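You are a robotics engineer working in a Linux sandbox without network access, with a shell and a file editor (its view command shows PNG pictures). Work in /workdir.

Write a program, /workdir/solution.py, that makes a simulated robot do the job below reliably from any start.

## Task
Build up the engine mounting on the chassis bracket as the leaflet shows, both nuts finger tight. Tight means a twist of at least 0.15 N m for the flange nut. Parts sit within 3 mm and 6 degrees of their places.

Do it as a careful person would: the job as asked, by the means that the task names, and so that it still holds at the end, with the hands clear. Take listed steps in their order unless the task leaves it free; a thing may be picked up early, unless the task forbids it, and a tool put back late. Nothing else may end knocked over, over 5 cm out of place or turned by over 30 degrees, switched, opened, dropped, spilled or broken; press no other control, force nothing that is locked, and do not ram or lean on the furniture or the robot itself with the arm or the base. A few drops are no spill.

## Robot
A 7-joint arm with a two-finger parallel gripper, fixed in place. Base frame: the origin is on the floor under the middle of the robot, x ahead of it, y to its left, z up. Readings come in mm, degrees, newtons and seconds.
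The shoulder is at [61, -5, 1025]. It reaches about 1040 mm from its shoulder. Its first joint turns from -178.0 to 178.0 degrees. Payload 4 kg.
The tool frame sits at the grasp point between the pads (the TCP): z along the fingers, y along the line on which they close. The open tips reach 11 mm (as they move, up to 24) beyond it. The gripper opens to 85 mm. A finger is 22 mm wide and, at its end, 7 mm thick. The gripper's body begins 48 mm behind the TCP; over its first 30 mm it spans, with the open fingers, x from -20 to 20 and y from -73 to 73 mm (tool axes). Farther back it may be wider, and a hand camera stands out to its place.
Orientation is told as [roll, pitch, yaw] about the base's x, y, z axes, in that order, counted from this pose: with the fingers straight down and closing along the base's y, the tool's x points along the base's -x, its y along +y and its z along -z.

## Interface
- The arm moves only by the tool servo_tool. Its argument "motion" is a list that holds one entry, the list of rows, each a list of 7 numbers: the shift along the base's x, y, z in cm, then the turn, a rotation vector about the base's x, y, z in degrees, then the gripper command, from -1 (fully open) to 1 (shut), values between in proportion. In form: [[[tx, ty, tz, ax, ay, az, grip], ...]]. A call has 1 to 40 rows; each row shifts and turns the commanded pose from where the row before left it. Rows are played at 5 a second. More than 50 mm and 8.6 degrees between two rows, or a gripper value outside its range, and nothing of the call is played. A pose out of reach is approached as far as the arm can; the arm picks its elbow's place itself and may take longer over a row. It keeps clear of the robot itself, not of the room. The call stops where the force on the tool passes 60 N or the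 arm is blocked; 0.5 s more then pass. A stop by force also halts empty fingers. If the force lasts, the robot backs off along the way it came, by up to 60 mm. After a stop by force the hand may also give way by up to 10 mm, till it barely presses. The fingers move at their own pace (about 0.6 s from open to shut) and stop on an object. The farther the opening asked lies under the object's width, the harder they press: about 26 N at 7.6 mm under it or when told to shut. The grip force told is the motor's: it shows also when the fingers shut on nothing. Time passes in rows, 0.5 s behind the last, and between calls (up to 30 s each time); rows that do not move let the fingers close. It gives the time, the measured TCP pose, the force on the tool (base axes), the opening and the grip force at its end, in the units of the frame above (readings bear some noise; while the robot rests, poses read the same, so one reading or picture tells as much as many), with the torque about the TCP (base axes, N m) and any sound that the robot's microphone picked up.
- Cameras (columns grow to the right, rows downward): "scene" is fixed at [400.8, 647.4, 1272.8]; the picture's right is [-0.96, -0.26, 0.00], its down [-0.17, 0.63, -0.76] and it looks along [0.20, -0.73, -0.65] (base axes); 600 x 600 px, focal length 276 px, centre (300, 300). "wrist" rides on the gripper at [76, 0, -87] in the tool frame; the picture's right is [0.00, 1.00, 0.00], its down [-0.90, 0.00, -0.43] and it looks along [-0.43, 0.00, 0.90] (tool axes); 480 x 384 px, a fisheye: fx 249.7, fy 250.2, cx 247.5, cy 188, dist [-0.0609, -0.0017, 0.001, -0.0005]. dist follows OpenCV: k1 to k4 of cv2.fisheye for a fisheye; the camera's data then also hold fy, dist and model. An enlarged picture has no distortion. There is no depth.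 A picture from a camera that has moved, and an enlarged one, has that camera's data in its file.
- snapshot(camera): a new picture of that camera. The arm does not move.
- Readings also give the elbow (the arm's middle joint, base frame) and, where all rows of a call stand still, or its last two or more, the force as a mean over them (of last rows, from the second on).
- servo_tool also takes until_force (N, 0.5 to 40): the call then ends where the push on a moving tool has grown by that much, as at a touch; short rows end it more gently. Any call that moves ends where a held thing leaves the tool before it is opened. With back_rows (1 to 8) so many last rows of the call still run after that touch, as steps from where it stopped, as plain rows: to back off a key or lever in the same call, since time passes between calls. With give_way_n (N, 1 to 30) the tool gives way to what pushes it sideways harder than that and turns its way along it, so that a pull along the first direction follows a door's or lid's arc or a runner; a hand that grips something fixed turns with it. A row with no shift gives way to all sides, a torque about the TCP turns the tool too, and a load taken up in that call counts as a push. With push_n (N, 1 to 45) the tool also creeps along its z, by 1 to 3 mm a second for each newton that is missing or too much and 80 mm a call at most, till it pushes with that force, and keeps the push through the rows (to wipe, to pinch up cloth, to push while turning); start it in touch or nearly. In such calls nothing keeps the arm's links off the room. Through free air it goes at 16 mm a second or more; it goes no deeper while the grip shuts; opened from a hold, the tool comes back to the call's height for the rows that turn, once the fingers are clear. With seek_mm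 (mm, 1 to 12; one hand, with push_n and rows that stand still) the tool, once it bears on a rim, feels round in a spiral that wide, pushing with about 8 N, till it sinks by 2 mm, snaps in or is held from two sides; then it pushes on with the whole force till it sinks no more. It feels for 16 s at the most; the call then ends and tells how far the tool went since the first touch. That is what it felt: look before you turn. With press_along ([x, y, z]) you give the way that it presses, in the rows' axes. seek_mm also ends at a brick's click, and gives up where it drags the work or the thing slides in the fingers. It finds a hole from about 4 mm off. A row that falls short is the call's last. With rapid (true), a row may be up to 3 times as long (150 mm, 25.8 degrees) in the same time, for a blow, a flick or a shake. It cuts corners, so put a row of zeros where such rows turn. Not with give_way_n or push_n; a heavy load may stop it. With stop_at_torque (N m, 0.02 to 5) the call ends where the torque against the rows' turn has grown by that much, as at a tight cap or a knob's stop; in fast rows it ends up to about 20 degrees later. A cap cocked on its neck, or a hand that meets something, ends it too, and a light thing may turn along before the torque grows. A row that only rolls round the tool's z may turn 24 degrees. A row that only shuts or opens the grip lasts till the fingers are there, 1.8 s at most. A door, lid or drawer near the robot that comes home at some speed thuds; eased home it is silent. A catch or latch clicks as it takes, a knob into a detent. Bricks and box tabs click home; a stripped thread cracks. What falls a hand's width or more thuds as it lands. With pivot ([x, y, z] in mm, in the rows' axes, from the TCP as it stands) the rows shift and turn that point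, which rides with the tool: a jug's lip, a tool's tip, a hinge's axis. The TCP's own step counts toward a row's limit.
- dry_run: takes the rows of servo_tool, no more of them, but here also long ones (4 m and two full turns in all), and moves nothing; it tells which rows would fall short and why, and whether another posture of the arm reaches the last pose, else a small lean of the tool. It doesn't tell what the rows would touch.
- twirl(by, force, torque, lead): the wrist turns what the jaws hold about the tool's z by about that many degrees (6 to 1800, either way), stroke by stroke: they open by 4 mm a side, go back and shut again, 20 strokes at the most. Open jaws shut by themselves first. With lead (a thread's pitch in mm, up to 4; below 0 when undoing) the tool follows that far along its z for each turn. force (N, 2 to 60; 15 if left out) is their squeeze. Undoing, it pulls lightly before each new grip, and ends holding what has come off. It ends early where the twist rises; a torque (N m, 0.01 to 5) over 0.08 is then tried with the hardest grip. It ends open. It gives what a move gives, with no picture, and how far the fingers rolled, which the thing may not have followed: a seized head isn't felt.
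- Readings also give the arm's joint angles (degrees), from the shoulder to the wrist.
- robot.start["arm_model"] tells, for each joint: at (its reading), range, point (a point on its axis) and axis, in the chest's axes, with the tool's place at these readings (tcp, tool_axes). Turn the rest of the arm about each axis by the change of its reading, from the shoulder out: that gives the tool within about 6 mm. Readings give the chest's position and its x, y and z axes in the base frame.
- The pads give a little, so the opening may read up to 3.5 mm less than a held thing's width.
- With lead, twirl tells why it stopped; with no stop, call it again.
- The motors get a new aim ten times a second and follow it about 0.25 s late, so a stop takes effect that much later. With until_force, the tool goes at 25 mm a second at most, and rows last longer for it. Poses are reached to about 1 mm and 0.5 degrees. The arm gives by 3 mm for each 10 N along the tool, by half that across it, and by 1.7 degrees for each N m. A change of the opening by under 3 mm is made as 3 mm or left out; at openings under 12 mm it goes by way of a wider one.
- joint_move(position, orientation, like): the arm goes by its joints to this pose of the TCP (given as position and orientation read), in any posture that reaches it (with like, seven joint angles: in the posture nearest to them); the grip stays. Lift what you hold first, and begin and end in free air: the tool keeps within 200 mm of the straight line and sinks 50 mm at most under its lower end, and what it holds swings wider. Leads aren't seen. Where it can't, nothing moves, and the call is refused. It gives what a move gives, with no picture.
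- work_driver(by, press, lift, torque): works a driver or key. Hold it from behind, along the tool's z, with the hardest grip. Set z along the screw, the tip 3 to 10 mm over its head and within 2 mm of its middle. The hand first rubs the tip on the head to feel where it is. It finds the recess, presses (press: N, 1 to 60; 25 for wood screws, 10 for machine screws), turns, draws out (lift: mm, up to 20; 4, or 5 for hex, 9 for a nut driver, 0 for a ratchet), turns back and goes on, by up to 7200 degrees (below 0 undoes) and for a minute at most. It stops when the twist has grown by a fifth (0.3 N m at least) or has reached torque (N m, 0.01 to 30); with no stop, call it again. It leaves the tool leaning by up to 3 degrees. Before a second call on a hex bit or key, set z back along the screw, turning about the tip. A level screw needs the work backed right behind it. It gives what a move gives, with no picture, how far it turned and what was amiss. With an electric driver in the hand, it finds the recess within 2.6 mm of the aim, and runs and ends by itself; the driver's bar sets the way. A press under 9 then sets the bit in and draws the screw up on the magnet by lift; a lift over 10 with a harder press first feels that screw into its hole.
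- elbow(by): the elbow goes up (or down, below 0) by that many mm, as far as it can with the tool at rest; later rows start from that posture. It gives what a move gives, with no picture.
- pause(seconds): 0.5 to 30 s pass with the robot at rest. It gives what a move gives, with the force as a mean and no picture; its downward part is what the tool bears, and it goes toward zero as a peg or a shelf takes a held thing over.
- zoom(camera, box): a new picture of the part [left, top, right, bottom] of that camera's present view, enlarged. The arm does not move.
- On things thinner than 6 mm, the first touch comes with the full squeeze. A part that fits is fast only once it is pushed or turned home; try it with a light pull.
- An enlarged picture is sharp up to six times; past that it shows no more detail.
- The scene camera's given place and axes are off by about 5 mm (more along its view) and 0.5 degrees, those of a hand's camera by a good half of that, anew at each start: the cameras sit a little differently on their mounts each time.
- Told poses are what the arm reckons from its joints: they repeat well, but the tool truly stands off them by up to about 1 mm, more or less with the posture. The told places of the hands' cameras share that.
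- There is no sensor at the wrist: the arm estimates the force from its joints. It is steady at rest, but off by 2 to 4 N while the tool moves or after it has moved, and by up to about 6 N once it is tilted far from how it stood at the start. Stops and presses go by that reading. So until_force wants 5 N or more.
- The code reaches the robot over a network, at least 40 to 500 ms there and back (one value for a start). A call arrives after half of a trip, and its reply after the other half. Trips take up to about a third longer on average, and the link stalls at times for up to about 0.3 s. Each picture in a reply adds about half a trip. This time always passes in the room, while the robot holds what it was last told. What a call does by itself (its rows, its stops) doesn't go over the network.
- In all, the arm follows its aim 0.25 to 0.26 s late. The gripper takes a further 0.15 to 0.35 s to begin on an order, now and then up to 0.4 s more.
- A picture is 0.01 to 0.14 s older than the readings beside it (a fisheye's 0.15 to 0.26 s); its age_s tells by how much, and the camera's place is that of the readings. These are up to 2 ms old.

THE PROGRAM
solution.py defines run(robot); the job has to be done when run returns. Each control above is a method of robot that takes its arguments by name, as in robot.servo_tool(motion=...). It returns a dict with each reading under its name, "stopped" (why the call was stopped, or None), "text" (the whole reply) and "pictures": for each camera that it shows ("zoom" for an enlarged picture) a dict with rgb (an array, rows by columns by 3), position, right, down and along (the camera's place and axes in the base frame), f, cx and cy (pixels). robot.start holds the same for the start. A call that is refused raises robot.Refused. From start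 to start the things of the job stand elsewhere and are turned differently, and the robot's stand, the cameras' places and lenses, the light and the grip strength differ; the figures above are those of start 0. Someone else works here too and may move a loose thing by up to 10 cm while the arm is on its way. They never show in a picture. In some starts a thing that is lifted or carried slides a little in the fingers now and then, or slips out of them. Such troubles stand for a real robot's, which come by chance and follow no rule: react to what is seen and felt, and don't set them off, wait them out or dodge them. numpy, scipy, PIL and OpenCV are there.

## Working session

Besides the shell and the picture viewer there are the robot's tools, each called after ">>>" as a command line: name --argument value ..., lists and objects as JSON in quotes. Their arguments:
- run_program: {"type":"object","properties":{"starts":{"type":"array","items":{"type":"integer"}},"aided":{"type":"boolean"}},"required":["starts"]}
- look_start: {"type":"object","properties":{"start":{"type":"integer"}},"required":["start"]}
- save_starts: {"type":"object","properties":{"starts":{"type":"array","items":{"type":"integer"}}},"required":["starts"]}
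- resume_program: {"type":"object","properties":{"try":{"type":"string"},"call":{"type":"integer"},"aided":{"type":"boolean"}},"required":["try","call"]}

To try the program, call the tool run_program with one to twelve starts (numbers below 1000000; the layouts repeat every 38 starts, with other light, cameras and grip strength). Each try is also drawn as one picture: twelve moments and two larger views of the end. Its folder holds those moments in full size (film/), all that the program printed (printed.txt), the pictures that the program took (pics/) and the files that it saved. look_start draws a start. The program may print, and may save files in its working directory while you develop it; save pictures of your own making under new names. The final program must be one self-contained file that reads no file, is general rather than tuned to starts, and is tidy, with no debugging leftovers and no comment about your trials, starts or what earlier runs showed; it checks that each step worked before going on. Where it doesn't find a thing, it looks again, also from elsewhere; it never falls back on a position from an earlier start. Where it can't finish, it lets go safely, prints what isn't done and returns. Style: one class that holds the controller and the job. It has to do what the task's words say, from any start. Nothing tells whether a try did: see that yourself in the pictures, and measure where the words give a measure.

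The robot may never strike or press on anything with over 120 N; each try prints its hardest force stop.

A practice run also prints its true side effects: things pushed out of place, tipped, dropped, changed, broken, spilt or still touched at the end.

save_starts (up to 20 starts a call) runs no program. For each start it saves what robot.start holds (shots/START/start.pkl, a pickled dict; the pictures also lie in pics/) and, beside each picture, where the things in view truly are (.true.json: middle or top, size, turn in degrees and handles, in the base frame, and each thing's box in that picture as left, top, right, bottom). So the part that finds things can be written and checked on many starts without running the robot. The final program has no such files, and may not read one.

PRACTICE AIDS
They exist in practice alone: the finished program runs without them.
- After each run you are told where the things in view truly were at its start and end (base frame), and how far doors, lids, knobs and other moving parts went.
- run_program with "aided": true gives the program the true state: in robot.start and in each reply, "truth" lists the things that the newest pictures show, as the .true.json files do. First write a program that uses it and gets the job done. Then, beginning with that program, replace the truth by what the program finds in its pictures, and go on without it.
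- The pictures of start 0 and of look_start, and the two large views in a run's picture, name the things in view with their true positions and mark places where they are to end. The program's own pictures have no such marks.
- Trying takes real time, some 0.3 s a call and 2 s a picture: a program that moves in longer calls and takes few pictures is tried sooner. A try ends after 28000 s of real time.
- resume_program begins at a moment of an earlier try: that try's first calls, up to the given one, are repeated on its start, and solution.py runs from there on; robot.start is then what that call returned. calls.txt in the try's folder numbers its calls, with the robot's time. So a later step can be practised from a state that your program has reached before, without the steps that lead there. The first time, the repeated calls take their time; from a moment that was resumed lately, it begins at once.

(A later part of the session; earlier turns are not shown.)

```bash
cd /workdir && sed -n 420,860p src/core.py
```

```text
        x, y, z = np.moveaxis(points, -1, 0)
        if kind == "foot":
            off = abs(x) - SPAN / 2
            plate = (np.hypot(np.maximum(off, 0), y) < FOOT_END) & (np.hypot(off, y) > FOOT_HOLE) & (z < FOOT_PLATE)
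            return (plate | (abs(points) < LUG).all(-1)) & (z > 0)
        section = np.zeros((640, 320), np.uint8)
        cv2.fillPoly(section, [np.round(10 * np.array(PROFILES[kind]) + (0, 10)).astype(np.int32)], 1)
        section = cv2.erode(section, np.ones((5, 5), np.uint8))
        return section[np.clip(10 * z + 10, 0, 639).astype(int), np.clip(10 * np.hypot(x, y), 0, 319).astype(int)] > 0

    def creases(self, kind, eye):
        if kind == "foot":
            found = []
            for side in (-1, 1):
                rim = self.circle(FOOT_END, FOOT_PLATE, side * SPAN / 2)
                found += [self.circle(FOOT_HOLE, z, side * SPAN / 2) for z in (0, FOOT_PLATE)]
                found += [rim[abs(rim[:, 0]) > SPAN / 2],
                          self.line(*[(x, side * FOOT_END, FOOT_PLATE) for x in (-SPAN / 2, SPAN / 2)])[::2],
                          self.line(LUG * (-1, side, 1), LUG * (1, side, 1)),
                          self.line(LUG * (side, -1, 1), LUG * (side, 1, 1))]
            return np.concatenate(found)
        profile = PROFILES[kind]
        found = [self.circle(r, z) for r, z in profile if r > 0]
        if kind == "nut":
            return np.concatenate(found[:4] + found[6:])
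        for (r0, z0), (r1, z1) in zip(profile, profile[1:]):
            if z1 - z0 > 11 and np.hypot(*eye[:2]) > 2 * r0:
                for side in (-1, 1):
                    out = flat(bearing(eye) + side * np.degrees(np.arccos(r0 / np.hypot(*eye[:2]))))
                    found.append(self.line(r0 * out + z0 * UP, r1 * out + z1 * UP))
        return np.concatenate(found)

    @staticmethod
    def behind_fingers(picture, points):
        place, axes, width = picture["hand"]
        eye, points = (picture["eye"] - place) @ axes, (points - place) @ axes
        hidden = np.zeros(len(points), bool)
        for x in (12.0, 0.0, -12.0):
            share = (eye[0] - x) / np.maximum(eye[0] - points[:, 0], 1e-3)
            _, y, z = (eye + share[:, None] * (points - eye)).T
            hidden |= (share < 1) & (z < fingertip(width) + 1) & ((abs(y) > width / 2 - 1) | (z < -46))
        return hidden

    @staticmethod
    def project(picture, points):
        seen = (points - picture["eye"]) @ picture["axes"] @ picture["K"].T
        return seen[..., :2] / np.maximum(seen[..., 2:], 1e-3)

    def visible_creases(self, kind, place, axes, picture):
        creases = self.creases(kind, (picture["eye"] - place) @ axes)
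        points = place + creases[:, :3] @ axes.T
        sight = picture["eye"] - points
        sight /= np.linalg.norm(sight, axis=1, keepdims=True)
        rays = points[:, None] + np.geomspace(0.5, 80, 50)[:, None] * sight[:, None]
        hidden = self.behind_fingers(picture, points)
        for other in [Part(kind, place, axes)] + self.built + self.studs * (kind != "stud"):
            if apart(other.place, place) < 70:
                hidden |= self.solid(other.kind, (rays - other.place) @ np.linalg.inv(other.axes).T).any(1)
        pixels = self.project(picture, points)
        keep = ~hidden & ((pixels > 3) & (pixels < np.array(picture["rgb"].shape[1::-1]) - 4)).all(1)
        dx, dy = (self.project(picture, points + creases[:, 3:] @ axes.T * 0.1) - pixels).T
        normals = 2 * np.arctan2(dx, -dy)[keep]
        return creases[keep, :3], np.c_[np.cos(normals), np.sin(normals)]

    def fit(self, part, pictures, shifts, turns=()):
        ways = np.array([(*way, 0, 0, 0) for way in shifts] + [(0, 0, 0, *way) for way in turns])
        random = np.random.default_rng(0)
        mean, spread = np.zeros(len(ways)), np.eye(len(ways))
        pivot = KINDS[part.kind].height / 2 * UP if part.kind in KINDS else UP

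        def poses(amounts):
            steps = amounts @ ways
            axes = Rotation.from_rotvec(steps[..., 3:], degrees=True).as_matrix() @ part.axes
            return part.place + steps[..., :3] + (part.axes - axes) @ pivot, axes

        def scores(amounts, views):
            places, axes = poses(amounts)
            total = np.zeros(len(amounts))
            for picture, field, points, normals in views:
                pixels = self.project(picture, places[:, None] + points @ axes.transpose(0, 2, 1))
                total += (cv2.remap(field, pixels.astype(np.float32), None, cv2.INTER_LINEAR) * normals).sum((1, 2))
            return total / max(sum(len(view[2]) for view in views), 40)

        def viewed(blur, power):
            views = []
            for picture in pictures:
                points, normals = self.visible_creases(part.kind, *poses(mean), picture)
                if len(points) > 10:
                    detail = picture["K"][0, 0] / np.linalg.norm(part.place - picture["eye"])
                    image = cv2.GaussianBlur(self.shades(picture), (0, 0), 0.12 * detail)
                    field = self.edges(image, 0.028 / np.sqrt(detail), power)
                    views.append((picture, cv2.GaussianBlur(field, (0, 0), blur * detail), points, normals))
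            return views

        for blur, power, draws, rounds in ((0.6, 1.0, 150 * len(ways), 4), (0.1, 0.75, 60 * len(ways), 9)):
            views = viewed(blur, power)
            for _ in range(rounds):
                amounts = np.r_[random.multivariate_normal(mean, spread, draws), [mean]]
                merit = scores(amounts, views) * (1 - 0.006 * np.minimum((amounts ** 2).sum(1), 25))
                best = amounts[np.argsort(-merit)[:draws // 10]]
                mean, spread = best[:len(best) // 3].mean(0), 1.5 * np.cov(best.T) + 1e-6 * np.eye(len(ways))
            mean, spread = best[0], spread + 0.005 * np.eye(len(ways))
        return Part(part.kind, *poses(mean), float(scores(mean[None], viewed(0.1, 1.0))[0]))

    def fit_standing(self, part, pictures, doubt):
        turns = [doubt * UP] if part.kind == "foot" else ()
        return self.fit(part, pictures, doubt * EYE[:2], turns)

    # ---- obstacles

    def stereo_points(self, left, right):
        eye, base = left[0]["eye"], right[0]["eye"] - left[0]["eye"]
        height = eye[2] - self.level
        scale = 370 / height
        grid = self.grid(eye + 0.35 * height * flat(bearing(base) + 90), np.array([1.6, 0.95]) * height, scale,
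                         bearing(base))
        sides = []
        for pictures in (left, right):
            image, mask = np.zeros(grid[2][::-1] + (3,), np.uint8), np.zeros(grid[2][::-1], np.uint8)
            for picture in pictures[::-1]:
                shades = np.clip((self.shades(picture) - 2.7) * 87, 0, 255).astype(np.uint8)
                tile, seen = self.rectify(picture, shades, self.level, grid)
                image[seen > 0], mask = tile[seen > 0], mask | seen
            sides.append((image, cv2.erode(mask, np.ones((9, 9), np.uint8))))
        matcher = cv2.StereoSGBM_create(-40, 112, 5, 400, 3200, 1, 31, 12, 120, 1, cv2.STEREO_SGBM_MODE_HH4)
        shift = matcher.compute(sides[0][0], sides[1][0]) / 16.0
        rows, columns = np.nonzero((shift > -4) & (sides[0][1] > 0))
        shift = shift[rows, columns]
        both = sides[1][1][rows, np.clip(columns - shift, 0, grid[2][0] - 1).astype(int)] > 0
        shift -= np.median(np.r_[shift[both & (shift < 1.2)], 0])
        feet = np.c_[np.c_[columns, rows, np.ones_like(rows)] @ grid[0].T, np.full(len(rows), self.level)]
        return (feet + (shift / (shift + np.hypot(*base[:2]) * scale))[:, None] * (eye - feet))[both]

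    def cells(self, points):
        cells = np.round((points[..., :2] - self.middle[:2]) / 2).astype(int) + len(self.relief) // 2
        return tuple(np.moveaxis(np.clip(cells, 0, len(self.relief) - 1), -1, 0)[::-1])

    def map_relief(self, left, right):
        points = self.stereo_points(left, right)
        fresh = np.full_like(self.relief, -99.0)
        np.maximum.at(fresh, self.cells(points), points[:, 2] - self.level)
        fresh = cv2.medianBlur(fresh, 3)
        tall = (self.relief > 60) & (fresh > 10)
        self.relief = np.where(tall, np.maximum(self.relief, fresh), np.where(fresh > -99, fresh, self.relief))

    def relief_at(self, points, margin):
        disc = cv2.getStructuringElement(cv2.MORPH_ELLIPSE, (margin // 2 * 2 + 1,) * 2)
        return cv2.dilate(self.relief, disc)[self.cells(points)]

    def stamp(self, part, height, radius):
        reach = SPAN / 2 * part.axes[:, 0] if part.kind == "foot" else np.zeros(3)
        ends = (tuple(int(i) for i in self.cells(part.place + side * reach)[::-1]) for side in (-1, 1))
        cv2.line(self.relief, *ends, float(height), int(radius))

    @staticmethod
    def hand_points(width):
        tip, inner = fingertip(width), width / 2
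        boxes = [(-20, 20, -73, 73, -45), (-56, 46, -46, 46, -76), (40, 102, -26, 26, -74), (-48, 48, -48, 48, -140)]
        for side in (-1, 1):
            boxes += [(-11, 11, side * inner, side * (inner + 7), tip),
                      (-16, 16, side * inner, side * (inner + 22), tip - 30)]
        points = []
        for x0, x1, y0, y1, z in boxes:
            gap = 5 if z > -30 else 12
            xs, ys = (np.linspace(a, b, int(abs(b - a) / gap) + 2) for a, b in ((x0, x1), (y0, y1)))
            points += [(x, y, z) for x in xs for y in ys]
            points += [(x, y, z - up) for x in (x0, x1) for y in ys[::2] for up in (15, 35, 60, 90)[:2 + 2 * (z < -70)]]
        return np.array(points)

    def room(self, points):
        heights = points[..., 2] - self.level
        room = 0
        for margin in (0, 2, 4, 6, 8, 10, 12, 14):
            relief = self.relief_at(points, margin)
            room = room + 2 * ((relief < 5.5) | (heights > relief + margin / 2)).all(-1)
        return room - 2

    # ---- finding things

    def find_bracket(self):
        eye = np.r_[(self.shoulder + 400 * flat(self.azimuth(self.aim)))[:2], self.aim[2] + 150]
        visited = []
        for attempt in range(10):
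            heading = self.azimuth(eye)
            pictures = [picture for side in (25, -25)
                        for picture in self.sweep(eye + side * flat(heading + 90), heading, 18.0)]
            level = self.rough_level(pictures)
            goal = self.shoulder + 550 * flat(self.azimuth(self.position) + 30 * (attempt + 1) * (-1) ** attempt)
            if level is not None:
                self.level = level
                score, angle, spot = self.best_bracket(pictures, eye + 100 * flat(heading))
                if score > 0.5 and abs(wrap(self.azimuth(spot) - heading)) < 15 or score > 0.62:
                    self.middle, self.lengthwise = np.r_[spot, level], angle
                    return
                if score > 0.3 and all(apart(spot, other) > 80 for other in visited):
                    goal = spot
            visited.append(goal)
            eye[:2] = (self.shoulder + np.clip(apart(goal, self.shoulder) - 70, 330, 560) * flat(self.azimuth(goal)))[:2]
        raise Stuck("the bracket was not found")

    def best_bracket(self, pictures, around):
        grid = self.grid(around, 600, 0.5)
        flanges, deck = (self.edge_field(pictures, self.level + height, grid) for height in (4, DECK))
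        found = []
        for angle in np.arange(0, 180, 2.0):
            score = (0.7 * self.box_score(deck, (99.5, 39.5), angle, 0.5, 2)
                     + 0.3 * self.box_score(flanges, (99.5, 60), angle, 0.5, 0))
            found += [(value, angle, spot) for value, spot in self.peaks(score, grid, -1, 1, 1)]
        return max(found, key=lambda entry: entry[0])

    def survey(self):
        inward = self.lengthwise + 90
        inward += 180 * (abs(wrap(inward - self.azimuth(self.middle))) > 90)
        self.inward, self.sideways = flat(inward), flat(inward + 90)
        pairs = [self.stereo(self.middle + u * self.sideways + n * self.inward, 370, slant)
                 for u, n, slant in ((-190, -50, 0), (-20, -50, 0), (150, -50, 0), (90, 150, 22), (-190, 150, 22))]
        low = []
        for heading in (inward + 90, inward - 90):
            self.travel(self.middle + 260 * UP, self.hand_axes(heading))
            low += self.sweep(self.middle + 240 * UP + 76 * flat(heading), heading, 0)
            self.move(self.middle + 260 * UP, rest=0)
        pictures = [picture for pair in pairs for side in pair for picture in side]
        self.calibrate(pictures + low)
        self.middle[2] = self.level
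        self.studs = [self.fit(Part("stud", self.middle + side * SPAN / 2 * self.sideways + DECK * UP, EYE),
                               low + pictures[6:12], 4 * EYE[:2]) for side in (-1, 1)]
        if abs(apart(self.studs[0].place, self.studs[1].place) - SPAN) > 2:
            raise Stuck("the studs were not found")
        for pair in pairs[::-1]:
            self.map_relief(*pair)
        for stud in self.studs:
            self.stamp(stud, STUD_TOP, 10)
        self.parts = self.detect(pictures, self.grid(self.middle, (540, 300), 1.0, inward + 90))

    def detect(self, pictures, grid):
        fields = {height: self.edge_field(pictures, self.level + height, grid) for height in (3, 8, 14, 21, 44)}
        found = []
        for name, kind in KINDS.items():
            score = np.mean([self.ring_score(fields[height], radius) for radius, height in kind.rings], axis=0)
            spots = [np.r_[spot, self.level] for _, spot in self.peaks(score, grid, 0.42, 20, 6)]
            guesses = [Part(name, spot, EYE) for spot in spots]
            if name == "foot":
                guesses = [Part(name, (a + b) / 2, spin(UP, bearing(b - a))) for a, b in combinations(spots, 2)
                           if abs(apart(a, b) - SPAN) < 4]
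            for guess in guesses:
                showing = [p for p in pictures if (abs(self.project(p, guess.place + 10 * UP) - 240) < 235).all()]
                showing.sort(key=lambda p: apart(p["eye"], guess.place))
                if name == "foot" or abs(self.relief_at(guess.place, int(kind.radius)) - kind.height) < 14:
                    found.append(self.fit_standing(guess, showing[:4], 1.0))
        found = [part for part in found if part.score > KINDS[part.kind].least]
        parts = []
        for part in sorted(found, key=lambda p: -p.score - KINDS[p.kind].favour - KINDS[p.kind].radius / 50):
            if all(apart(part.place, other.place) > KINDS[other.kind].radius for other in parts):
                parts.append(part)
        return parts

    def scan(self, spot, slant=0.0):
        self.unflip_wrist()
        left, right = self.stereo(np.r_[spot[:2], self.level], 330, slant)
        self.raise_elbow()
        self.map_relief(left, right)
        found = self.detect(left + right, self.grid(spot, (300, 170), 1.0, self.azimuth(spot) + 90))
        self.parts = found + [part for part in self.parts if apart(part.place, spot) > 90
                              and all(apart(part.place, other.place) > 15 for other in found)]
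        for part in self.parts:
            if part.kind == "sleeve":
                self.stamp(part, KINDS["sleeve"].height, 10)
        return found

    def look_for(self, kind):
        stops = [self.middle + u * self.sideways + n * self.inward
                 for u, n in ((0, -60), (-250, -60), (-460, -100), (-460, 120), (-200, 130), (100, 130), (270, 0))]
        while True:
            known = [part for part in self.parts if part.kind == kind]
            if self.lost is not None:
                spot, self.lost = self.lost, None
            elif known:
                spot = min(known, key=lambda part: apart(part.place, self.shoulder)).place
            elif stops:
                spot = stops.pop(0)
            else:
                raise Stuck(f"no {kind} was found")
            near = [part for part in self.scan(spot) if part.kind == kind and apart(part.place, spot) < 130]
            if near:
                return min(near, key=lambda part: apart(part.place, spot))

    # ---- picking

    def grasp_pose(self, part, heading, lean, width):
        kind, axes = KINDS[part.kind], self.hand_axes(heading, lean)
        corner = 8 * np.sign(lean) * min(abs(lean) / 15, 1) * (kind.tips < 6)
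        lowest = 8 * np.sin(np.radians(abs(lean))) + corner * np.sin(np.radians(-lean))
        return part.place + (kind.tips + lowest) * UP - axes @ (-corner, 0, fingertip(width)), axes

    def plan_grasp(self, part):
        kind, radial = KINDS[part.kind], self.azimuth(part.place)
        self.stamp(part, 0, kind.radius + 6)
        step, first = (180, bearing(part.axes[:, 0])) if part.kind == "foot" else (10, radial)
        headings = [h for h in first + np.arange(0, 360, step) if abs(wrap(h - radial)) <= 140]
        plans = []
        for gap in (16, 9):
            poses = [(heading, lean, *self.grasp_pose(part, heading, lean, kind.width))
                     for heading in headings for lean in (0, 5, 10, 15, 20, 26, 33, 40, -5, -10, -15, -20, -26)]
            poses = [pose for pose in poses if all(self.reachable(pose[2] + up * UP, pose[3]) for up in (0, 130))]
            body = np.r_[self.hand_points(kind.width + gap), self.hand_points(kind.width)]
            rooms = self.room(np.array([point + body @ axes.T for _, _, point, axes in poses])) if poses else []
            plans += [(3 * min(room, 8) + room - 0.9 * abs(lean) - 4 * (lean != 0) + gap / 3
                       - 0.02 * abs(wrap(heading - radial)), room, heading, lean, gap)
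                      for (heading, lean, _, _), room in zip(poses, rooms) if room >= 0]
        if not plans:
            raise Stuck(f"the {part.kind} cannot be reached")
        return max(plans)[2:]

    def look_at(self, part):
        kind = KINDS[part.kind]
        radius = 85 if part.kind == "foot" else np.hypot(kind.radius, kind.height / 2) + 10
        return [self.close_up(part.place + kind.height / 2 * part.axes[:, 2], radius)]

    def pick(self, part):
        kind = KINDS[part.kind]
        heading, lean, gap = self.plan_grasp(part)
        self.opening = kind.width + gap
        point, axes = self.grasp_pose(part, heading, lean, kind.width)
        if not self.travel(point + (kind.height - kind.tips + 25) * UP, axes):
            return False
        part = self.fit_standing(part, self.look_at(part), 2.0)
        if part.score < 0.42:
            return False
        if part.kind == "foot":
            heading += (bearing(part.axes[:, 0]) - heading + 90) % 180 - 90
        point, axes = self.grasp_pose(part, heading, lean, kind.width)
        self.move(np.r_[point[:2], self.aim[2] - 10], axes, rest=1)
        if self.move(point, pace=5, until_force=9):
            self.settle(point)
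            self.jaws(kind.width - 5 if "rubber" in part.kind else 0)
            if self.holding(part.kind):
                self.held = self.in_hand(self.fit_standing(self.squeezed(part), self.look_at(part), 1.0))
                self.parts = [other for other in self.parts if apart(other.place, part.place) > 15]
                self.move(self.aim + 15 * UP, pace=8, rest=1)
                return True
            self.jaws(kind.width + gap)
        self.move(self.aim + 50 * UP)
        return False

    def squeezed(self, part):
        ratio = min((self.width + 0.6) / KINDS[part.kind].width, 1.0) if "rubber" in part.kind else 1.0
        across = self.axes[:, 1]
        return Part(part.kind, part.place, (EYE + (ratio - 1) * np.outer(across, across)) @ part.axes)

    def in_hand(self, part):
        left, _, right = np.linalg.svd(part.axes)
        return Part(part.kind, (part.place - self.position) @ self.axes, self.axes.T @ left @ right, part.score)

    def in_room(self, part):
        return Part(part.kind, self.position + self.axes @ part.place, self.axes @ part.axes, part.score)

    def holding(self, name):
        return self.reading["grip_force"] > 1.5 and abs(self.width - KINDS[name].width) < 7

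    def check_held(self):
        part = self.squeezed(self.in_room(self.held))
        pictures = self.look_at(part)
        x, y, _ = self.axes.T
        ray = part.place + KINDS[part.kind].height / 2 * part.axes[:, 2] - pictures[0]["eye"]
        ray /= np.linalg.norm(ray)
        fits = []
        for doubt in (1.0, 2.0, 3.5):
            fits.append(self.fit(part, pictures, [1.5 * doubt * np.cross(ray, y), 0.3 * y, 1.2 * doubt * ray],
                                 [0.7 * x, 2.5 * doubt * y]))
            if fits[-1].score > 0.7:
                break
        self.held = self.in_hand(max(fits, key=lambda found: found.score))

    # ---- placing

    def seat(self, name, number, height):
        line = self.studs[1].place - self.studs[0].place
        middle = self.studs[0].place + line / 2 if name == "foot" else self.studs[number].place
        return Part(name, np.r_[middle[:2], self.level + height], spin(UP, bearing(line)))

    def stud_heading(self):
        heading = bearing(self.studs[1].place - self.studs[0].place)
        return heading + 180 * (abs(wrap(heading - self.azimuth(self.middle))) > 90)

    def holding_pose(self, goal, heading):
        axes = self.hand_axes(heading)
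        axes = Rotation.align_vectors([UP], [axes @ self.held.axes[:, 2]])[0].as_matrix() @ axes
        return goal - axes @ self.held.place, axes

    def put_on(self, number):
        name, heading = self.held.kind, self.stud_heading()
        rest = STUD_TOP - 1.5 if name == "nut" else KINDS[name].seat
        for attempt in range(4):
            back = 0 if name == "foot" else KINDS[name].radius + 22
            beside = self.seat(name, number, STUD_TOP + 14).place - back * flat(heading)
            if not self.travel(*self.holding_pose(beside, heading)):
                raise Stuck(f"the {name} cannot be brought to the bracket")
            if name != "foot":
                end = self.close_up(self.seat(name, number, STUD_TOP - 6).place, 20)
                self.studs[number] = self.fit(self.studs[number], [end], 1.5 * EYE[:2])
            for _ in range(3):
                self.check_held()
                point, axes = self.holding_pose(self.seat(name, number, STUD_TOP + 6).place, heading)
                if apart(point, self.position) < 0.45 and abs(point[2] - self.position[2]) < 3:
                    break
                self.settle(point, axes)
            top = self.aim
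            self.move(top - (STUD_TOP + 11 - rest) * UP, pace=3, until_force=9)
            gap = self.in_room(self.held).place[2] - self.level - rest
            self.note("gap", gap, self.reading["force"], self.reading["stopped"])
            if gap < 2.8 or "rubber" in name and gap + rest < SLEEVE_TOP + 1.5:
                self.let_go()
                return
            self.move(top + 8 * UP, pace=6, until_force=15)
        raise Stuck(f"the {name} does not go onto its stud")

    def let_go(self):
        self.held = None
        self.jaws(self.width + 13)
        self.move(np.r_[self.aim[:2], max(self.aim[2] + 25, self.level + 125)], pace=15, rest=1)

    def sits(self, name, number, height):
        part = self.seat(name, number, height)
        self.opening = 70
        self.travel(self.seat(name, number, 135).place, self.hand_axes(self.stud_heading()))
        found = self.fit(part, self.look_at(part), [0.5 * EYE[0], 0.5 * EYE[1], 1.5 * UP])
        return found.score > 0.45 and apart(found.place, part.place) < 2.5 and abs(found.place - part.place)[2] < 3.5

    def tighten(self, number):
        nut = KINDS["nut"]
        self.opening = nut.width + 13
        point, axes = self.grasp_pose(self.seat("nut", number, STUD_TOP - 1.5), self.stud_heading(), 0, nut.width)
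        self.move(point + 15 * UP, axes)
        self.move(point, pace=5, until_force=9)
        self.settle(point)
        stops = 0
        for _ in range(8):
            self.reading = self.robot.twirl(by=720, lead=PITCH, force=15, torque=TWIST)
            self.aim, self.aim_axes, self.opening = self.position, self.axes, self.width
            sunk = point[2] - self.position[2]
            self.note("twirl", sunk, self.reading["stopped"], self.reading.get("fingers rolled"), self.width, self.reading["joint angles"][6], self.reading["orientation"])
```

```bash
cd /workdir && sed -n 860,1400p src/core.py; cat src/dbg.py
```

```text
            self.note("twirl", sunk, self.reading["stopped"], self.reading.get("fingers rolled"), self.width, self.reading["joint angles"][6], self.reading["orientation"])
            stops += "torque" in (self.reading["stopped"] or "")
            if stops == 2 or sunk > STUD_TOP - nut.seat + 2:
                break
        self.let_go()
        return stops == 2

    def note(self, *values):
        pass

    def build_in(self, name, number):
        height = STUD_TOP - 1.5 if name == "nut" else KINDS[name].seat
        for _ in range(8):
            try:
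                if not self.pick(self.look_for(name)):
                    continue
                self.put_on(number)
                self.lost = self.seat(name, number, 0).place
            except Dropped:
                self.held, self.lost = None, self.position
                self.note("DROPPED", name, self.position - self.middle)
                if apart(self.position, self.seat(name, number, 0).place) > 60:
                    continue
            if self.sits(name, number, height):
                self.lost = None
                break
        else:
            raise Stuck(f"the {name} could not be put in")
        if name == "nut" and not (self.tighten(number) and self.sits(name, number, KINDS[name].seat)):
            raise Stuck("the nut did not come tight")
        self.built.append(self.seat(name, number, KINDS[name].seat))
        self.stamp(self.built[-1], max(STUD_TOP, KINDS[name].seat + KINDS[name].height), KINDS[name].radius)

    def job(self):
        self.find_bracket()
        self.survey()
        for name in KINDS:
            for number in range(1 if name == "foot" else 2):
                self.build_in(name, number)
        self.note("DONE")


import sys, pickle, time, traceback, copy, base64
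np.set_printoptions(suppress=True, linewidth=200, precision=2)


USUAL = {"stopped", "time", "position", "orientation", "force", "mean force", "ft_torque", "gripper_width", "grip_force", "joint angles", "elbow",
         "chest position", "chest axes", "fingers rolled", "strokes", "text", "pictures", "truth"}


class Counted:
    def __init__(self, robot):
        self.inner, self.start, self.Refused, self.calls = robot, robot.start, robot.Refused, 0

    def __getattr__(self, name):
        method = getattr(self.inner, name)

        def call(**k):
            self.calls += 1
            r = method(**k)
            extra = {a: b for a, b in r.items() if a not in USUAL and not any(w in a for w in ("joints allow", "times; it has", "stopped in row"))}
            if extra:
                print("[extra]", name, extra)
            return r
        return call


class Debug(Fitter):
    shots, fits, scans, states = [], [], [], {}

    def snapshot_state(self, label):
        state = {k: copy.deepcopy(v) for k, v in vars(self).items() if k not in ("robot", "reading", "relief", "parts", "studs", "held", "built")}
        state["lens"] = {k: (v[..., :0] if k == "rgb" else v) for k, v in self.lens.items()}
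        state["relief"] = cv2.imencode(".png", np.clip(self.relief, 0, 255).astype(np.uint8))[1].tobytes()
        for k in ("parts", "studs", "built"):
            state[k] = [copy.deepcopy(vars(p)) for p in getattr(self, k)]
        state["held"] = copy.deepcopy(vars(self.held)) if self.held else None
        self.states[self.robot.calls] = state
        self.note("STATE", self.robot.calls, label)

    def put_on(self, number):
        self.snapshot_state("before put_on " + self.held.kind)
        return super().put_on(number)

    def look_for(self, kind):
        self.snapshot_state("look_for " + kind)
        return super().look_for(kind)

    def sits(self, *a):
        r = super().sits(*a)
        self.note("sits", *a, r)
        return r

    summary = []

    def note(self, *values):
        if values[0] in ("DONE", "DROPPED") or values[0] == "gap" and values[1] > 2.8 or values[0] == "sits" and not values[-1]:
            self.summary.append(" ".join(str(np.round(v)) if isinstance(v, (float, np.ndarray)) else str(v) for v in values[:3 - (values[0] == "gap")]))
        print(f"[{self.reading['time']:.0f}]", *[np.round(v, 2) if isinstance(v, (float, np.ndarray)) else v for v in values])

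    def play(self, poses, rest, **options):
        ok = super().play(poses, rest, **options)
        if not ok and not (options.get("until_force") and "as much as was asked" in str(self.reading["stopped"])):
            self.note("  short", poses[-1][0], self.position, self.reading["stopped"], self.reading["joint angles"], self.reading["force"])
        return ok

    def jaws(self, opening):
        super().jaws(opening)
        self.note("  jaws", opening, self.width, self.reading["grip_force"], self.reading["force"])

    def best_bracket(self, pictures, around):
        r = super().best_bracket(pictures, around)
        self.note("bracket", self.level, *r)
        return r

    def survey(self):
        super().survey()
        self.note("level", self.level, self.mount_error, *[(s.place.round(1).tolist(), round(s.score, 2)) for s in self.studs])

    def detect(self, pictures, grid):
        r = super().detect(pictures, grid)
        self.note("detect", " ".join(f"{p.kind.replace(' ', '_')}({(p.place - self.middle) @ self.sideways:.0f},{(p.place - self.middle) @ self.inward:.0f}){p.score:.2f}" for p in r))
        return r

    def stereo(self, *a, **k):
        r = super().stereo(*a, **k)
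        self.scans.append(r)
        return r

    def plan_grasp(self, part):
        r = super().plan_grasp(part)
        self.note("plan", part.kind, part.place, "reach", round(apart(part.place, self.shoulder)), "twist", round(wrap(r[0] - self.azimuth(part.place))), r[1:])
        return r

    def close_up(self, point, radius):
        p = super().close_up(point, radius)
        p["close"] = True
        return p

    def fit(self, part, pictures, shifts, turns=()):
        r = super().fit(part, pictures, shifts, turns)
        if pictures and pictures[0].get("close"):
            pictures[0]["built"] = len(self.built)
            turn = Rotation.from_matrix(r.axes @ part.axes.T).as_rotvec(degrees=True)
            self.note(f"  fit{len(self.fits)}", part.kind, r.score, "shift", (r.place - part.place) @ self.axes, "turn", turn @ self.axes, "w", self.width)
            self.fits.append((vars(part), vars(r), pictures, np.array(shifts), np.array(turns)))
        return r

    def save(self):
        pickle.dump(self.states, open("states.pkl", "wb"))
        state = {k: v for k, v in vars(self).items() if k not in ("robot", "lens", "reading")}
        for k in ("parts", "studs", "built"):
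            state[k] = [vars(p) for p in state.get(k, [])]
        state["held"] = vars(self.held) if self.held else None
        pickle.dump(dict(fits=self.fits, scans=self.scans, state=state), open("log.pkl", "wb"))


def run(robot):
    f = Debug(Counted(robot))
    try:
        f.job()
    except Exception:
        print("[FAIL]", traceback.format_exc().strip().splitlines()[-1] if isinstance(sys.exc_info()[1], Stuck) else traceback.format_exc())
        f.summary.append(repr(sys.exc_info()[1]))
    print(" " * 2500)
    print(f.summary)
    f.save()
```

```bash
cd /workdir && ls; ls dev exp; cat dev/mk.sh dev/res.py dev/ed.py dev/p.sh dev/an.py; ls runs 2>/dev/null | tail -20
```

```text
dev
exp
pics
runs
shots
solution.py
src
start0
dev:
V0.pkl
an.py
ba.py
ba0.npy
ba2.py
ba3.py
base.py
cal.pkl
cal.py
core_v1.py
det.py
det2.py
det3.py
det4.py
ed.py
fits.py
foot3.py
geo.py
h.py
mk.sh
p.sh
prof.py
refine.py
refit.py
rel.py
rel2.py
res.py
scans.py
show.py
sol_019.py
squ.py

exp:
flip.py
nut1.py
nut2.py
#!/bin/bash
cat /workdir/src/core.py /workdir/src/dbg.py $@ > /workdir/solution.py
python -c "import ast;ast.parse(open('/workdir/solution.py').read())"
"""res.py RUN CALL experiment.py : solution.py that restores the state and runs experiment(f)"""
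import sys,pickle,base64,zlib
run,call,exp=sys.argv[1],int(sys.argv[2]),sys.argv[3]
st=pickle.load(open(f'/workdir/runs/{run}/states.pkl','rb'))[call]
b=base64.b64encode(zlib.compress(pickle.dumps(st))).decode()
src=open('/workdir/src/core.py').read()+open('/workdir/src/dbg.py').read()+'\n\n'+open(exp).read()+f'''

STATE = "{b}"


def run(robot):
    import zlib
    st = pickle.loads(zlib.decompress(base64.b64decode(STATE)))
    f = Debug.__new__(Debug)
    vars(f).update(st)
    f.robot, f.reading = Counted(robot), robot.start
    f.robot.calls = {call}
    f.relief = cv2.imdecode(np.frombuffer(st["relief"], np.uint8), 0).astype(np.float32)
    f.parts, f.studs, f.built = ([Part(**p) for p in st[k]] for k in ("parts", "studs", "built"))
    f.held = Part(**st["held"]) if st["held"] else None
    try:
        experiment(f)
    except Exception:
        traceback.print_exc()
    f.save()
'''
open('/workdir/solution.py','w').write(src)
class Ed:
    def __init__(self,p): self.p=p; self.s=open(p).read()
    def rep(self,a,b):
        assert self.s.count(a)==1,(self.s.count(a),a)
        self.s=self.s.replace(a,b)
    def between(self,a,b,new):
        assert self.s.count(a)==1,(self.s.count(a),a)
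        i=self.s.index(a); j=self.s.index(b,i+1) if b else len(self.s)
        self.s=self.s[:i]+new+self.s[j:]
    def save(self): open(self.p,'w').write(self.s)
#!/bin/bash
grep '^\[\|Stuck\|Error' /workdir/runs/$1/printed.txt | grep -v "STATE\|elbow" | sed 's/stopped in row \([0-9]*\): the force on the tool changed.*tool got/STOP\1/; s/; the commanded pose is now the measured one//; s/  */ /g; s/turn \[-\?0\. -\?0\. -\?0\.\]//' | cut -c1-${2:-200}
import sys,re,glob,collections,numpy as np
for run in sorted(sum((glob.glob(f'/workdir/runs/{a}*') for a in sys.argv[1:]),[])):
    L=[l.rstrip() for l in open(run+'/printed.txt') if l.startswith('[')]
    print('==',run.split('/')[-1], 'grip',max([float(l.split()[4]) for l in L if ' jaws 0 ' in l] or [0]), 'plans',sum('] plan' in l for l in L),'scans',sum('] detect' in l for l in L), 'bracket',[l.split()[3] for l in L if '] bracket' in l])
    for l in L:
        l=re.sub(r'stopped in row (\d+): the force on the tool changed.*tool got',r'STOP\1',l); l=re.sub(' +',' ',l)
        m=re.search(r'fit\d+ ([a-z ]+) ([-\d.]+) shift \[(.*?)\] turn \[(.*?)\]',l)
        show=False
        if m:
            sh=np.array(m[3].split(),float); tu=np.array(m[4].split(),float)
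            show=float(m[2])<0.5 or np.linalg.norm(sh)>2.2 or np.linalg.norm(tu)>2.5
        elif '] gap' in l: show=not -2<float(l.split()[2])<2
        elif '] plan' in l: show=abs(float(re.search(r'\((-?[\d.]+),',l)[1]))>20
        elif '] twirl' in l: show=False
        elif any(w in l for w in ('short','DROPPED','unflip','FAIL','False','extra')): show='elbow' not in l
        if show: print('  ',l[:190])
    print('   twirl',' | '.join(' '.join([l.split()[2],'T' if 'torque' in l else 'None' if ' None ' in l else l.split(None,3)[3][:90],re.search(r'(?:None|for) ([-\d.]+)',l)[1] if re.search(r'(?:None|for) ([-\d.]+)',l) else '']) for l in L if '] twirl' in l))
010_start4
010_start5
010_start6
011_start0
012_start0
012_start2
012_start3
013_start2
014_start2
015_start2
017_start0
017_start1
017_start3
018_start1
019_start11
019_start3
019_start4
019_start5
019_start6
019_start7
```

View /workdir/start0/pics/000_wrist.png

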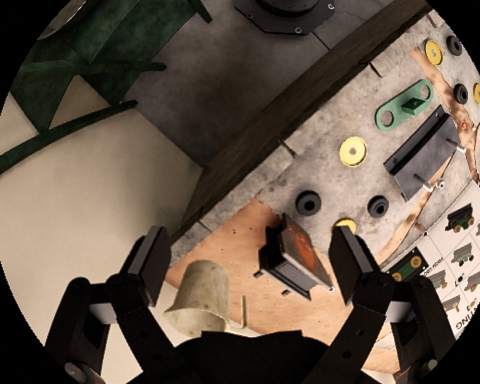

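```bash
cd /workdir && ls runs/019_start4 runs/019_start4/film; python dev/an.py 019; ls pics | head -30; ls shots | head -50
```

```text
runs/019_start4:
calls.txt
film
film.png
log.pkl
pics
printed.txt
solution.py
states.pkl

runs/019_start4/film:
00_0s.png
01_59s.png
02_96s.png
03_158s.png
04_225s.png
05_314s.png
06_391s.png
07_539s.png
08_741s.png
09_951s.png
10_1120s.png
11_1308s.png
== 019_start11 grip 20.3 plans 14 scans 15 bracket ['0.45', '0.75']
   [410] gap -2.19 [-0.9, 1.3, 2.9] STOP24
   [508] fit49 rubber down 0.73 shift [-1.91 0.09 -0.17] turn [-0.33 -7.33 -0. ] w 46.0
   [562] DROPPED rubber down [ -37.55 -139.51 80.09]
   [658] fit64 cup down 0.91 shift [ 0.05 -0.29 3.91] turn [-0.04 -2.68 -0. ] w 52.4
   [665] fit65 cup down 0.87 shift [-1.99 0.11 0.68] turn [ -0.41 -12.37 0. ] w 52.4
   [764] fit79 nut 0.77 shift [-0.39 0.04 -0.04] turn [ 0.29 -2.88 0. ] w 21.2
   ['DROPPED rubber down [ -38. -140. 80.]', 'DONE']
   twirl 2.6 None 720.0 | 6.2 None 720.0 | 6.6 T 359.0 | 4.4 T 678.0 | 2.7 None 720.0 | 5.4 None 720.0 | 7.2 T 384.0 | 6.7 T 172.0
== 019_start3 grip 45.0 plans 14 scans 16 bracket ['0.74']
   [604] fit45 rubber down 0.09 shift [-16.47 -15.58 -0.06] turn [0. 0. 0.] w 64.0
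   [651] fit52 rubber down 0.71 shift [ 0.03 0.32 -0.11] turn [ 0.47 -3.41 -0. ] w 45.2
   [788] fit66 cup down 0.93 shift [-0.53 -0.09 0.37] turn [ 0.11 -4.49 -0. ] w 52.8
   [1168] fit86 nut 0.72 shift [-0.95 -0. 0.39] turn [-1.15 -4.13 0. ] w 19.2
   twirl 3.62 None 720.0 | 6.22 None 720.0 | 7.12 T 348.0 | 6.92 T 2.0 | 3.32 None 720.0 | 6.62 None 720.0 | 7.92 T 374.0 | 7.82 T 2.0
== 019_start4 grip 40.0 plans 15 scans 17 bracket ['0.58', '0.76']
   [141] fit0 cup up 0.07 shift [-2.38 1.78 -0.01] turn [0. 0. 0.] w 72.1
   [603] fit50 rubber down 0.73 shift [-0.25 -0.18 -0.23] turn [-0.18 -2.68 0. ] w 44.8
   [648] short [405.79 361.06 749.7 ] [405.6 362. 749.5] stopped in row 4: the held thing left the tool; the commanded pose is now the measured one [40.0, 48.1, -10.0, 95.2, 12.2, 37.6, 60.1] [
   [650] DROPPED rubber down [ 165.26 -123.26 44.89]
   [757] fit65 cup down 0.9 shift [-0.52 -0.02 -0.18] turn [ 0.06 -7.36 0. ] w 54.9
   ['DROPPED rubber down [ 165. -123. 45.]', 'DONE']
   twirl 2.71 None 720.0 | 5.71 None 720.0 | 7.01 T 375.0 | 6.91 T 1.0 | 2.91 None 720.0 | 6.01 None 720.0 | 7.41 T 374.0 | 7.41 T 2.0
== 019_start5 grip 37.3 plans 13 scans 16 bracket ['0.69']
   [365] fit27 rubber up 0.48 shift [ 0.06 0.23 -0. ] turn [ 0. -0. -0.] w 44.7
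   [672] fit66 cup down 0.9 shift [-0.32 0.22 0.18] turn [ 1.07 -9.01 -0. ] w 54.1
   twirl 3.11 None 720.0 | 5.91 None 720.0 | 7.41 T 365.0 | 7.31 T 2.0 | 1.91 None 720.0 | 3.91 None 720.0 | 4.81 T 400.0 | 4.71 T 2.0
== 019_start6 grip 31.3 plans 13 scans 15 bracket ['0.67']
   [152] plan cup up [833.76 78.91 719.62] reach 779 twist -50 (26, 16)
   [530] fit51 rubber down 0.72 shift [-1.47 -0.16 -0.1 ] turn [ 0.57 -6.68 -0. ] w 45.6
   [567] fit55 rubber down 0.35 shift [-0.24 0.07 0. ] turn [ 0. -0. -0.] w 46.0
   [637] fit65 cup down 0.91 shift [-0.03 -0.61 1.44] turn [ 1.32 -13.91 -0. ] w 53.2
   twirl 3.52 None 720.0 | 6.42 None 720.0 | 7.32 T 375.0 | 7.22 T 1.0 | 2.82 None 720.0 | 5.82 None 720.0 | 7.92 T 349.0 | 7.92 T 1.0
== 019_start7 grip 23.5 plans 13 scans 15 bracket ['0.69']
   [569] fit51 rubber down 0.75 shift [-3.12 0.08 -0.24] turn [ -0.86 -13.75 0. ] w 45.2
   [683] fit66 cup down 0.92 shift [-0.23 0.06 0.1 ] turn [ -1.01 -10.88 -0. ] w 54.0
   twirl 3.52 None 720.0 | 7.22 None 720.0 | 9.42 T 401.0 | 9.82 T 301.0 | 3.92 None 720.0 | 8.02 None 720.0 | 9.72 T 349.0 | 9.72 T 1.0
0
1
10
11
12
13
14
15
16
17
18
19
2
3
4
5
6
7
8
9
```

```bash
cd /workdir && dev/p.sh 019_start4 220 | head -150
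```

```text
[11] bracket 723.8 0.58 0.0 [243.91 485.18]
[29] bracket 718.0 0.76 0.0 [240.44 485.26]
[103] detect cup_down(-252,-49)0.96 cup_down(245,8)0.95 rubber_up(137,-105)0.88 rubber_up(-205,86)0.87 cup_up(-297,50)0.86 cup_up(176,131)0.81 rubber_down(207,-151)0.91 rubber_down(-166,-123)0.90 foot(-33,-126)0.87 nut(-
[103] level 719.71 [-0.08 -0.06 -1.48 -0.05 0.36 0.16] ([302.6, 485.5, 747.7], 0.76) ([186.8, 485.0, 747.7], 0.71)
[134] detect cup_up(176,131)0.95 cup_down(245,9)0.94 nut(271,124)0.74
[134] plan cup up [ 64.8 616.69 719.71] reach 622 twist 0 (0, 16)
[141] fit0 cup up 0.07 shift [-2.38 1.78 -0.01]  w 72.1
[149] detect cup_up(176,183)0.93 cup_down(245,9)0.94 nut(272,124)0.73
[149] plan cup up [ 64.15 668.11 719.71] reach 674 twist 0 (0, 16)
[158] fit1 cup up 0.91 shift [0.06 0.01 0. ]  w 72.1
[167] jaws 0 54.9 39.7 [-0.8, 0.1, -1.5]
[167] fit2 cup up 0.86 shift [ 0.17 -0.07 0. ]  w 54.9
[176] fit3 stud 0.9 shift [ 0.64 -0.19 -0. ]  w 54.9
[176] fit4 cup up 0.87 shift [ 0.14 -0.25 -0.28] turn [-0.04 -0.02 0. ] w 54.9
[181] fit5 cup up 0.86 shift [-0.12 0.13 -0.07] turn [-0.09 -0.04 0. ] w 54.9
[187] gap 0.36 [-1.2, -0.1, -0.2] STOP25
[189] jaws 67.2 67.2 0.0 [-1.2, 0.1, 0.0]
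[194] fit6 cup up 0.88 shift [-0.33 -0.58 -0.6 ]  w 70.3
[194] sits cup up 0 28 True
[202] detect cup_up(-297,50)0.96 rubber_up(-205,86)0.89 cup_down(-252,-49)0.94 sleeve(-168,26)0.76 sleeve(-139,149)0.69
[202] plan cup up [537.01 535.76 719.71] reach 721 twist -60 (15, 16)
[212] fit7 cup up 0.94 shift [ 0.43 -0.42 0.11]  w 73.1
[225] jaws 0 53.9 39.5 [-0.6, -0.9, 1.6]
[225] fit8 cup up 0.88 shift [ 0.52 -1.2 0.14]  w 53.9
[236] fit9 stud 0.96 shift [ 0.25 -0.58 0.06]  w 53.9
[236] fit10 cup up 0.91 shift [ 0.2 0.02 -0.22] turn [ 0.02 -0.17 -0. ] w 53.9
[243] fit11 cup up 0.92 shift [0.05 0.06 0.39] turn [-0.24 0.01 -0. ] w 53.9
[249] gap 0.09 [-1.4, -1.1, 1.9] STOP25
[251] jaws 66.9 66.8 0.0 [-1.3, -0.8, 1.8]
[257] fit12 cup up 0.9 shift [-0.33 0.06 -0.29]  w 70.0
[257] sits cup up 1 28 True
[266] detect rubber_up(-205,86)0.91 cup_down(-252,-49)0.95 rubber_down(-166,-123)0.87 sleeve(-167,26)0.86 nut(-163,-29)0.75 sleeve(-139,149)0.70
[266] plan sleeve [407.79 511.07 719.71] reach 623 twist 0 (0, 16)
[274] fit13 sleeve 0.85 shift [-0.03 0.13 0. ]  w 33.9
[287] jaws 0 17.1 39.8 [0.0, -0.9, 0.6]
[287] fit14 sleeve 0.78 shift [ 0.11 -0.13 -0. ]  w 17.1
[294] fit15 stud 0.86 shift [-0.05 0.13 0. ]  w 17.1
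[294] fit16 sleeve 0.82 shift [ 0.38 -0.28 -0.24] turn [-0.03 -0.09 -0. ] w 17.1
[298] fit17 sleeve 0.81 shift [-0.31 -0.21 -0.17] turn [ 0.03 -0.13 -0. ] w 17.1
[305] gap 0.41 [0.3, 0.1, 1.1] STOP24
[307] jaws 30.1 30.4 0.1 [0.3, 0.3, 1.0]
[312] fit18 sleeve 0.85 shift [-0.32 -0.53 -0.39]  w 70.3
[312] sits sleeve 0 31 True
[321] detect rubber_up(-205,86)0.92 cup_down(-252,-49)0.93 sleeve(-139,149)0.84
[321] plan sleeve [379.37 633.99 719.71] reach 715 twist 0 (5, 16)
[329] fit19 sleeve 0.84 shift [ 0.36 -0.15 0.03]  w 34.3
[339] jaws 0 17.5 39.3 [-0.8, 0.0, -0.1]
[339] fit20 sleeve 0.79 shift [ 0.03 -0.75 0.01]  w 17.5
[347] fit21 stud 0.85 shift [ 0.12 -0.05 0.01]  w 17.5
[347] fit22 sleeve 0.86 shift [-0.15 -0.49 -0.33] turn [ 0.18 -0.25 -0. ] w 17.5
[352] fit23 sleeve 0.84 shift [-0.04 0.23 -0.11] turn [ 0.02 -0.01 0. ] w 17.5
[358] gap 0.43 [-1.2, -1.0, 0.7] STOP24
[360] jaws 30.5 30.4 0.1 [-1.1, -0.9, 0.6]
[365] fit24 sleeve 0.88 shift [-0.18 -0.63 -0.01]  w 70.3
[365] sits sleeve 1 31 True
[374] detect rubber_up(137,-105)0.91 cup_down(245,8)0.94 rubber_down(207,-151)0.90 foot(-33,-125)0.79 nut(-163,-29)0.75
[374] plan rubber up [103.14 380.68 719.71] reach 388 twist 0 (0, 16)
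[383] fit25 rubber up 0.87 shift [ 0.32 -0.06 -0. ]  w 64.4
[397] jaws 43 45.1 8.5 [-0.3, -0.2, 2.2]
[397] fit26 rubber up 0.73 shift [-0.21 -0.49 -0. ]  w 45.1
[405] fit27 stud 0.72 shift [-0.17 -0.03 -0. ]  w 45.1
[405] fit28 rubber up 0.86 shift [-0.69 -0.08 0.35] turn [ 0.01 -0.23 0. ] w 45.1
[411] fit29 rubber up 0.84 shift [-0.09 -0.36 0.46] turn [-0.03 -0.16 0. ] w 45.1
[417] fit30 rubber up 0.84 shift [ 0.01 -0.01 -0.3 ] turn [ 0.05 -0. -0. ] w 45.1
[424] gap -0.61 [-0.9, -1.2, 7.9] None
[426] jaws 60.2 60.5 0.1 [0.2, 1.0, 0.2]
[431] fit31 rubber up 0.91 shift [0.21 0.68 0.19]  w 70.3
[431] sits rubber up 0 31 True
[440] detect rubber_up(-205,87)0.93 cup_down(-252,-49)0.94 nut(-163,-29)0.68
[440] plan rubber up [445.73 571.83 719.71] reach 694 twist -50 (5, 16)
[449] fit32 rubber up 0.9 shift [0.18 0.01 0.02]  w 64.4
[462] jaws 43 44.4 8.1 [-0.3, 1.6, -0.2]
[462] fit33 rubber up 0.74 shift [ 0.39 -0.65 0.03] turn [ 0. -0. -0.] w 44.4
[471] fit34 stud 0.82 shift [-0.04 -0.27 -0. ]  w 44.1
[471] fit35 rubber up 0.8 shift [ 0.8 -0.02 -1.52] turn [-0.02 0.09 -0. ] w 44.1
[476] fit36 rubber up 0.77 shift [0.03 0.1 0.2 ] turn [-0. 0.11 0. ] w 44.1
[482] gap 1.09 [-1.1, -1.0, 1.2] STOP24
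[484] jaws 59.5 59.8 0.1 [-1.3, -0.9, 1.4]
[489] fit37 rubber up 0.88 shift [-1.02 -0.32 -0.86]  w 70.0
[489] sits rubber up 1 31 True
[498] detect foot(-33,-125)0.86 rubber_down(-166,-123)0.87 nut(-163,-29)0.73 nut(25,-130)0.55 nut(-90,-125)0.52
[498] plan foot [273.08 359.95 719.71] reach 423 twist -56 (0, 16)
[507] fit38 foot 0.9 shift [ 0.54 -0.08 0. ] turn [ 0. 0. -0.08] w 28.3
[520] jaws 0 11.9 40.0 [0.4, 0.5, 1.7]
[520] fit39 foot 0.91 shift [ 0.21 -1.35 0. ] turn [0. 0. 0.39] w 11.9
[527] fit40 foot 0.92 shift [-0.64 0.23 0.6 ] turn [-0.14 -0.17 0. ] w 11.9
[534] fit41 foot 0.92 shift [-0.02 -0.06 0.31] turn [ 0.08 -0.01 0. ] w 11.9
[541] fit42 foot 0.93 shift [ 0.17 -0.27 -0.06] turn [-0.09 0.02 -0. ] w 11.9
[552] gap -0.75 [-0.4, 0.6, -4.8] STOP18
[554] jaws 24.9 24.8 0.0 [-0.6, 0.5, -0.2]
[559] fit43 foot 0.93 shift [-0.24 -0.44 0.94]  w 69.6
[559] sits foot 0 49 True
[569] detect rubber_down(207,-151)0.92
[569] plan rubber down [ 33.57 334.47 719.71] reach 341 twist -30 (0, 16)
[577] fit44 rubber down 0.8 shift [ 0.41 -0.26 0. ]  w 64.8
[585] jaws 43 44.8 9.3 [-1.0, -0.4, 3.1]
[585] fit45 rubber down 0.65 shift [-0.39 -0.39 0. ]  w 44.8
[595] fit46 stud 0.79 shift [ 0.09 -0.14 0. ]  w 44.8
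[595] fit47 rubber down 0.68 shift [-0.38 -0.35 -0.34] turn [ 0.98 -0.28 0. ] w 44.8
[595] fit48 rubber down 0.68 shift [-0.36 -0.35 -0.36] turn [ 0.96 -0.26 0. ] w 44.8
[595] fit49 rubber down 0.68 shift [-0.35 -0.37 -0.37] turn [ 1.03 -0.27 0. ] w 44.8
[603] fit50 rubber down 0.73 shift [-0.25 -0.18 -0.23] turn [-0.18 -2.68 0. ] w 44.8
[605] fit51 rubber down 0.71 shift [-0.4 0.2 0.13] turn [ 0. -0.4 0. ] w 44.8
[610] gap 0.01 [-2.1, -0.6, 1.3] STOP17
[612] jaws 60.2 60.5 0.1 [-1.7, -0.4, 1.1]
[617] fit52 rubber down 0.79 shift [-0.24 -0.04 -0.56]  w 70.3
[617] sits rubber down 0 53 True
[625] detect cup_down(-252,-49)0.97 rubber_down(-166,-123)0.93 nut(-163,-29)0.76
[625] plan rubber down [406.11 362.32 719.71] reach 505 twist 70 (0, 16)
[635] fit53 rubber down 0.76 shift [-0.06 -0.09 -0. ]  w 64.4
[648] short [405.79 361.06 749.7 ] [405.6 362. 749.5] stopped in row 4: the held thing left the tool [40.0, 48.1, -10.0, 95.2, 12.2, 37.6, 60.1] [0.6, 0.4, 0.3]
[648] jaws 43 44.8 11.0 [0.6, 0.4, 0.3]
[648] fit54 rubber down 0.51 shift [ 0.02 -0.59 -0. ] turn [ 0. -0. -0.] w 44.8
[650] DROPPED rubber down [ 165.26 -123.26 44.89]
[659] detect cup_down(-252,-49)0.97 rubber_down(-165,-123)0.93 nut(-163,-29)0.78
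[659] plan rubber down [405.46 361.91 719.71] reach 504 twist -40 (0, 16)
[667] fit55 rubber down 0.8 shift [ 0.24 -0.42 0. ]  w 64.0
[680] jaws 43 45.1 9.2 [0.7, 0.6, 0.3]
[680] fit56 rubber down 0.64 shift [ 0.41 -0.38 0. ] turn [ 0. -0. -0.] w 45.1
[690] fit57 stud 0.76 shift [0.1 0.23 0. ]  w 45.1
[690] fit58 rubber down 0.76 shift [-0.58 -0.09 0.34] turn [ 0.36 -0.19 0. ] w 45.1
[697] fit59 rubber down 0.74 shift [ 0.11 -0.08 0.13] turn [-0.05 0.05 -0. ] w 45.1
[702] gap -0.68 [0.0, -0.1, -0.6] STOP17
[704] jaws 60.6 60.9 0.2 [0.1, 0.3, -1.2]
[709] fit60 rubber down 0.78 shift [-0.25 0.19 -0.23]  w 70.0
[709] sits rubber down 1 53 True
[718] detect cup_down(246,8)0.96 nut(272,124)0.74 sleeve(353,-69)0.52
[718] plan cup down [ -5.09 493.71 719.71] reach 503 twist -10 (0, 16)
[726] fit61 cup down 0.91 shift [-0.09 -0.14 -0. ]  w 70.0
[739] jaws 0 54.9 39.4 [0.0, 0.2, -0.7]
[739] fit62 cup down 0.86 shift [0.01 0.15 0. ]  w 54.9
[749] fit63 stud 0.79 shift [-0.11 -0.12 0. ]  w 54.9
[749] fit64 cup down 0.93 shift [-0.38 -0.7 -0.12] turn [-0.07 0.08 0. ] w 54.9
[757] fit65 cup down 0.9 shift [-0.52 -0.02 -0.18] turn [ 0.06 -7.36 0. ] w 54.9
[761] fit66 cup down 0.92 shift [ 0.01 -0. 0.47] turn [ 0.05 -0.21 0. ] w 54.9
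[765] gap 0.23 [-1.3, -0.1, 1.1] STOP12
[767] jaws 67.9 67.5 0.2 [-1.1, 0.3, 0.5]
[772] fit67 cup down 0.95 shift [ 0.62 -0.23 -0.1 ]  w 70.7
[772] sits cup down 0 70 True
[780] detect cup_down(-252,-49)0.97 nut(-163,-29)0.76
[780] plan cup down [492.74 436.19 719.71] reach 618 twist 130 (-15, 16)
[792] fit68 cup down 0.95 shift [ 0.07 -0.53 -0.02]  w 70.7
[805] jaws 0 53.5 39.8 [-1.1, -0.6, -0.4]
[805] fit69 cup down 0.9 shift [-0.42 0.1 0.11]  w 53.5
[816] fit70 stud 0.81 shift [ 0.1 -0.13 -0.03]  w 53.2
[816] fit71 cup down 0.92 shift [ 0.2 -0.86 0.4 ] turn [ 0.12 -0. 0. ] w 53.2
[823] fit72 cup down 0.91 shift [-0.14 0.06 -0.38] turn [-0.05 -0.01 -0. ] w 53.2
[826] gap 0.37 [0.6, -0.5, 2.2] STOP11
[828] jaws 66.2 66.5 0.1 [0.6, -0.2, 1.7]
[833] fit73 cup down 0.95 shift [-0.22 -0.7 -0.19]  w 70.3
```

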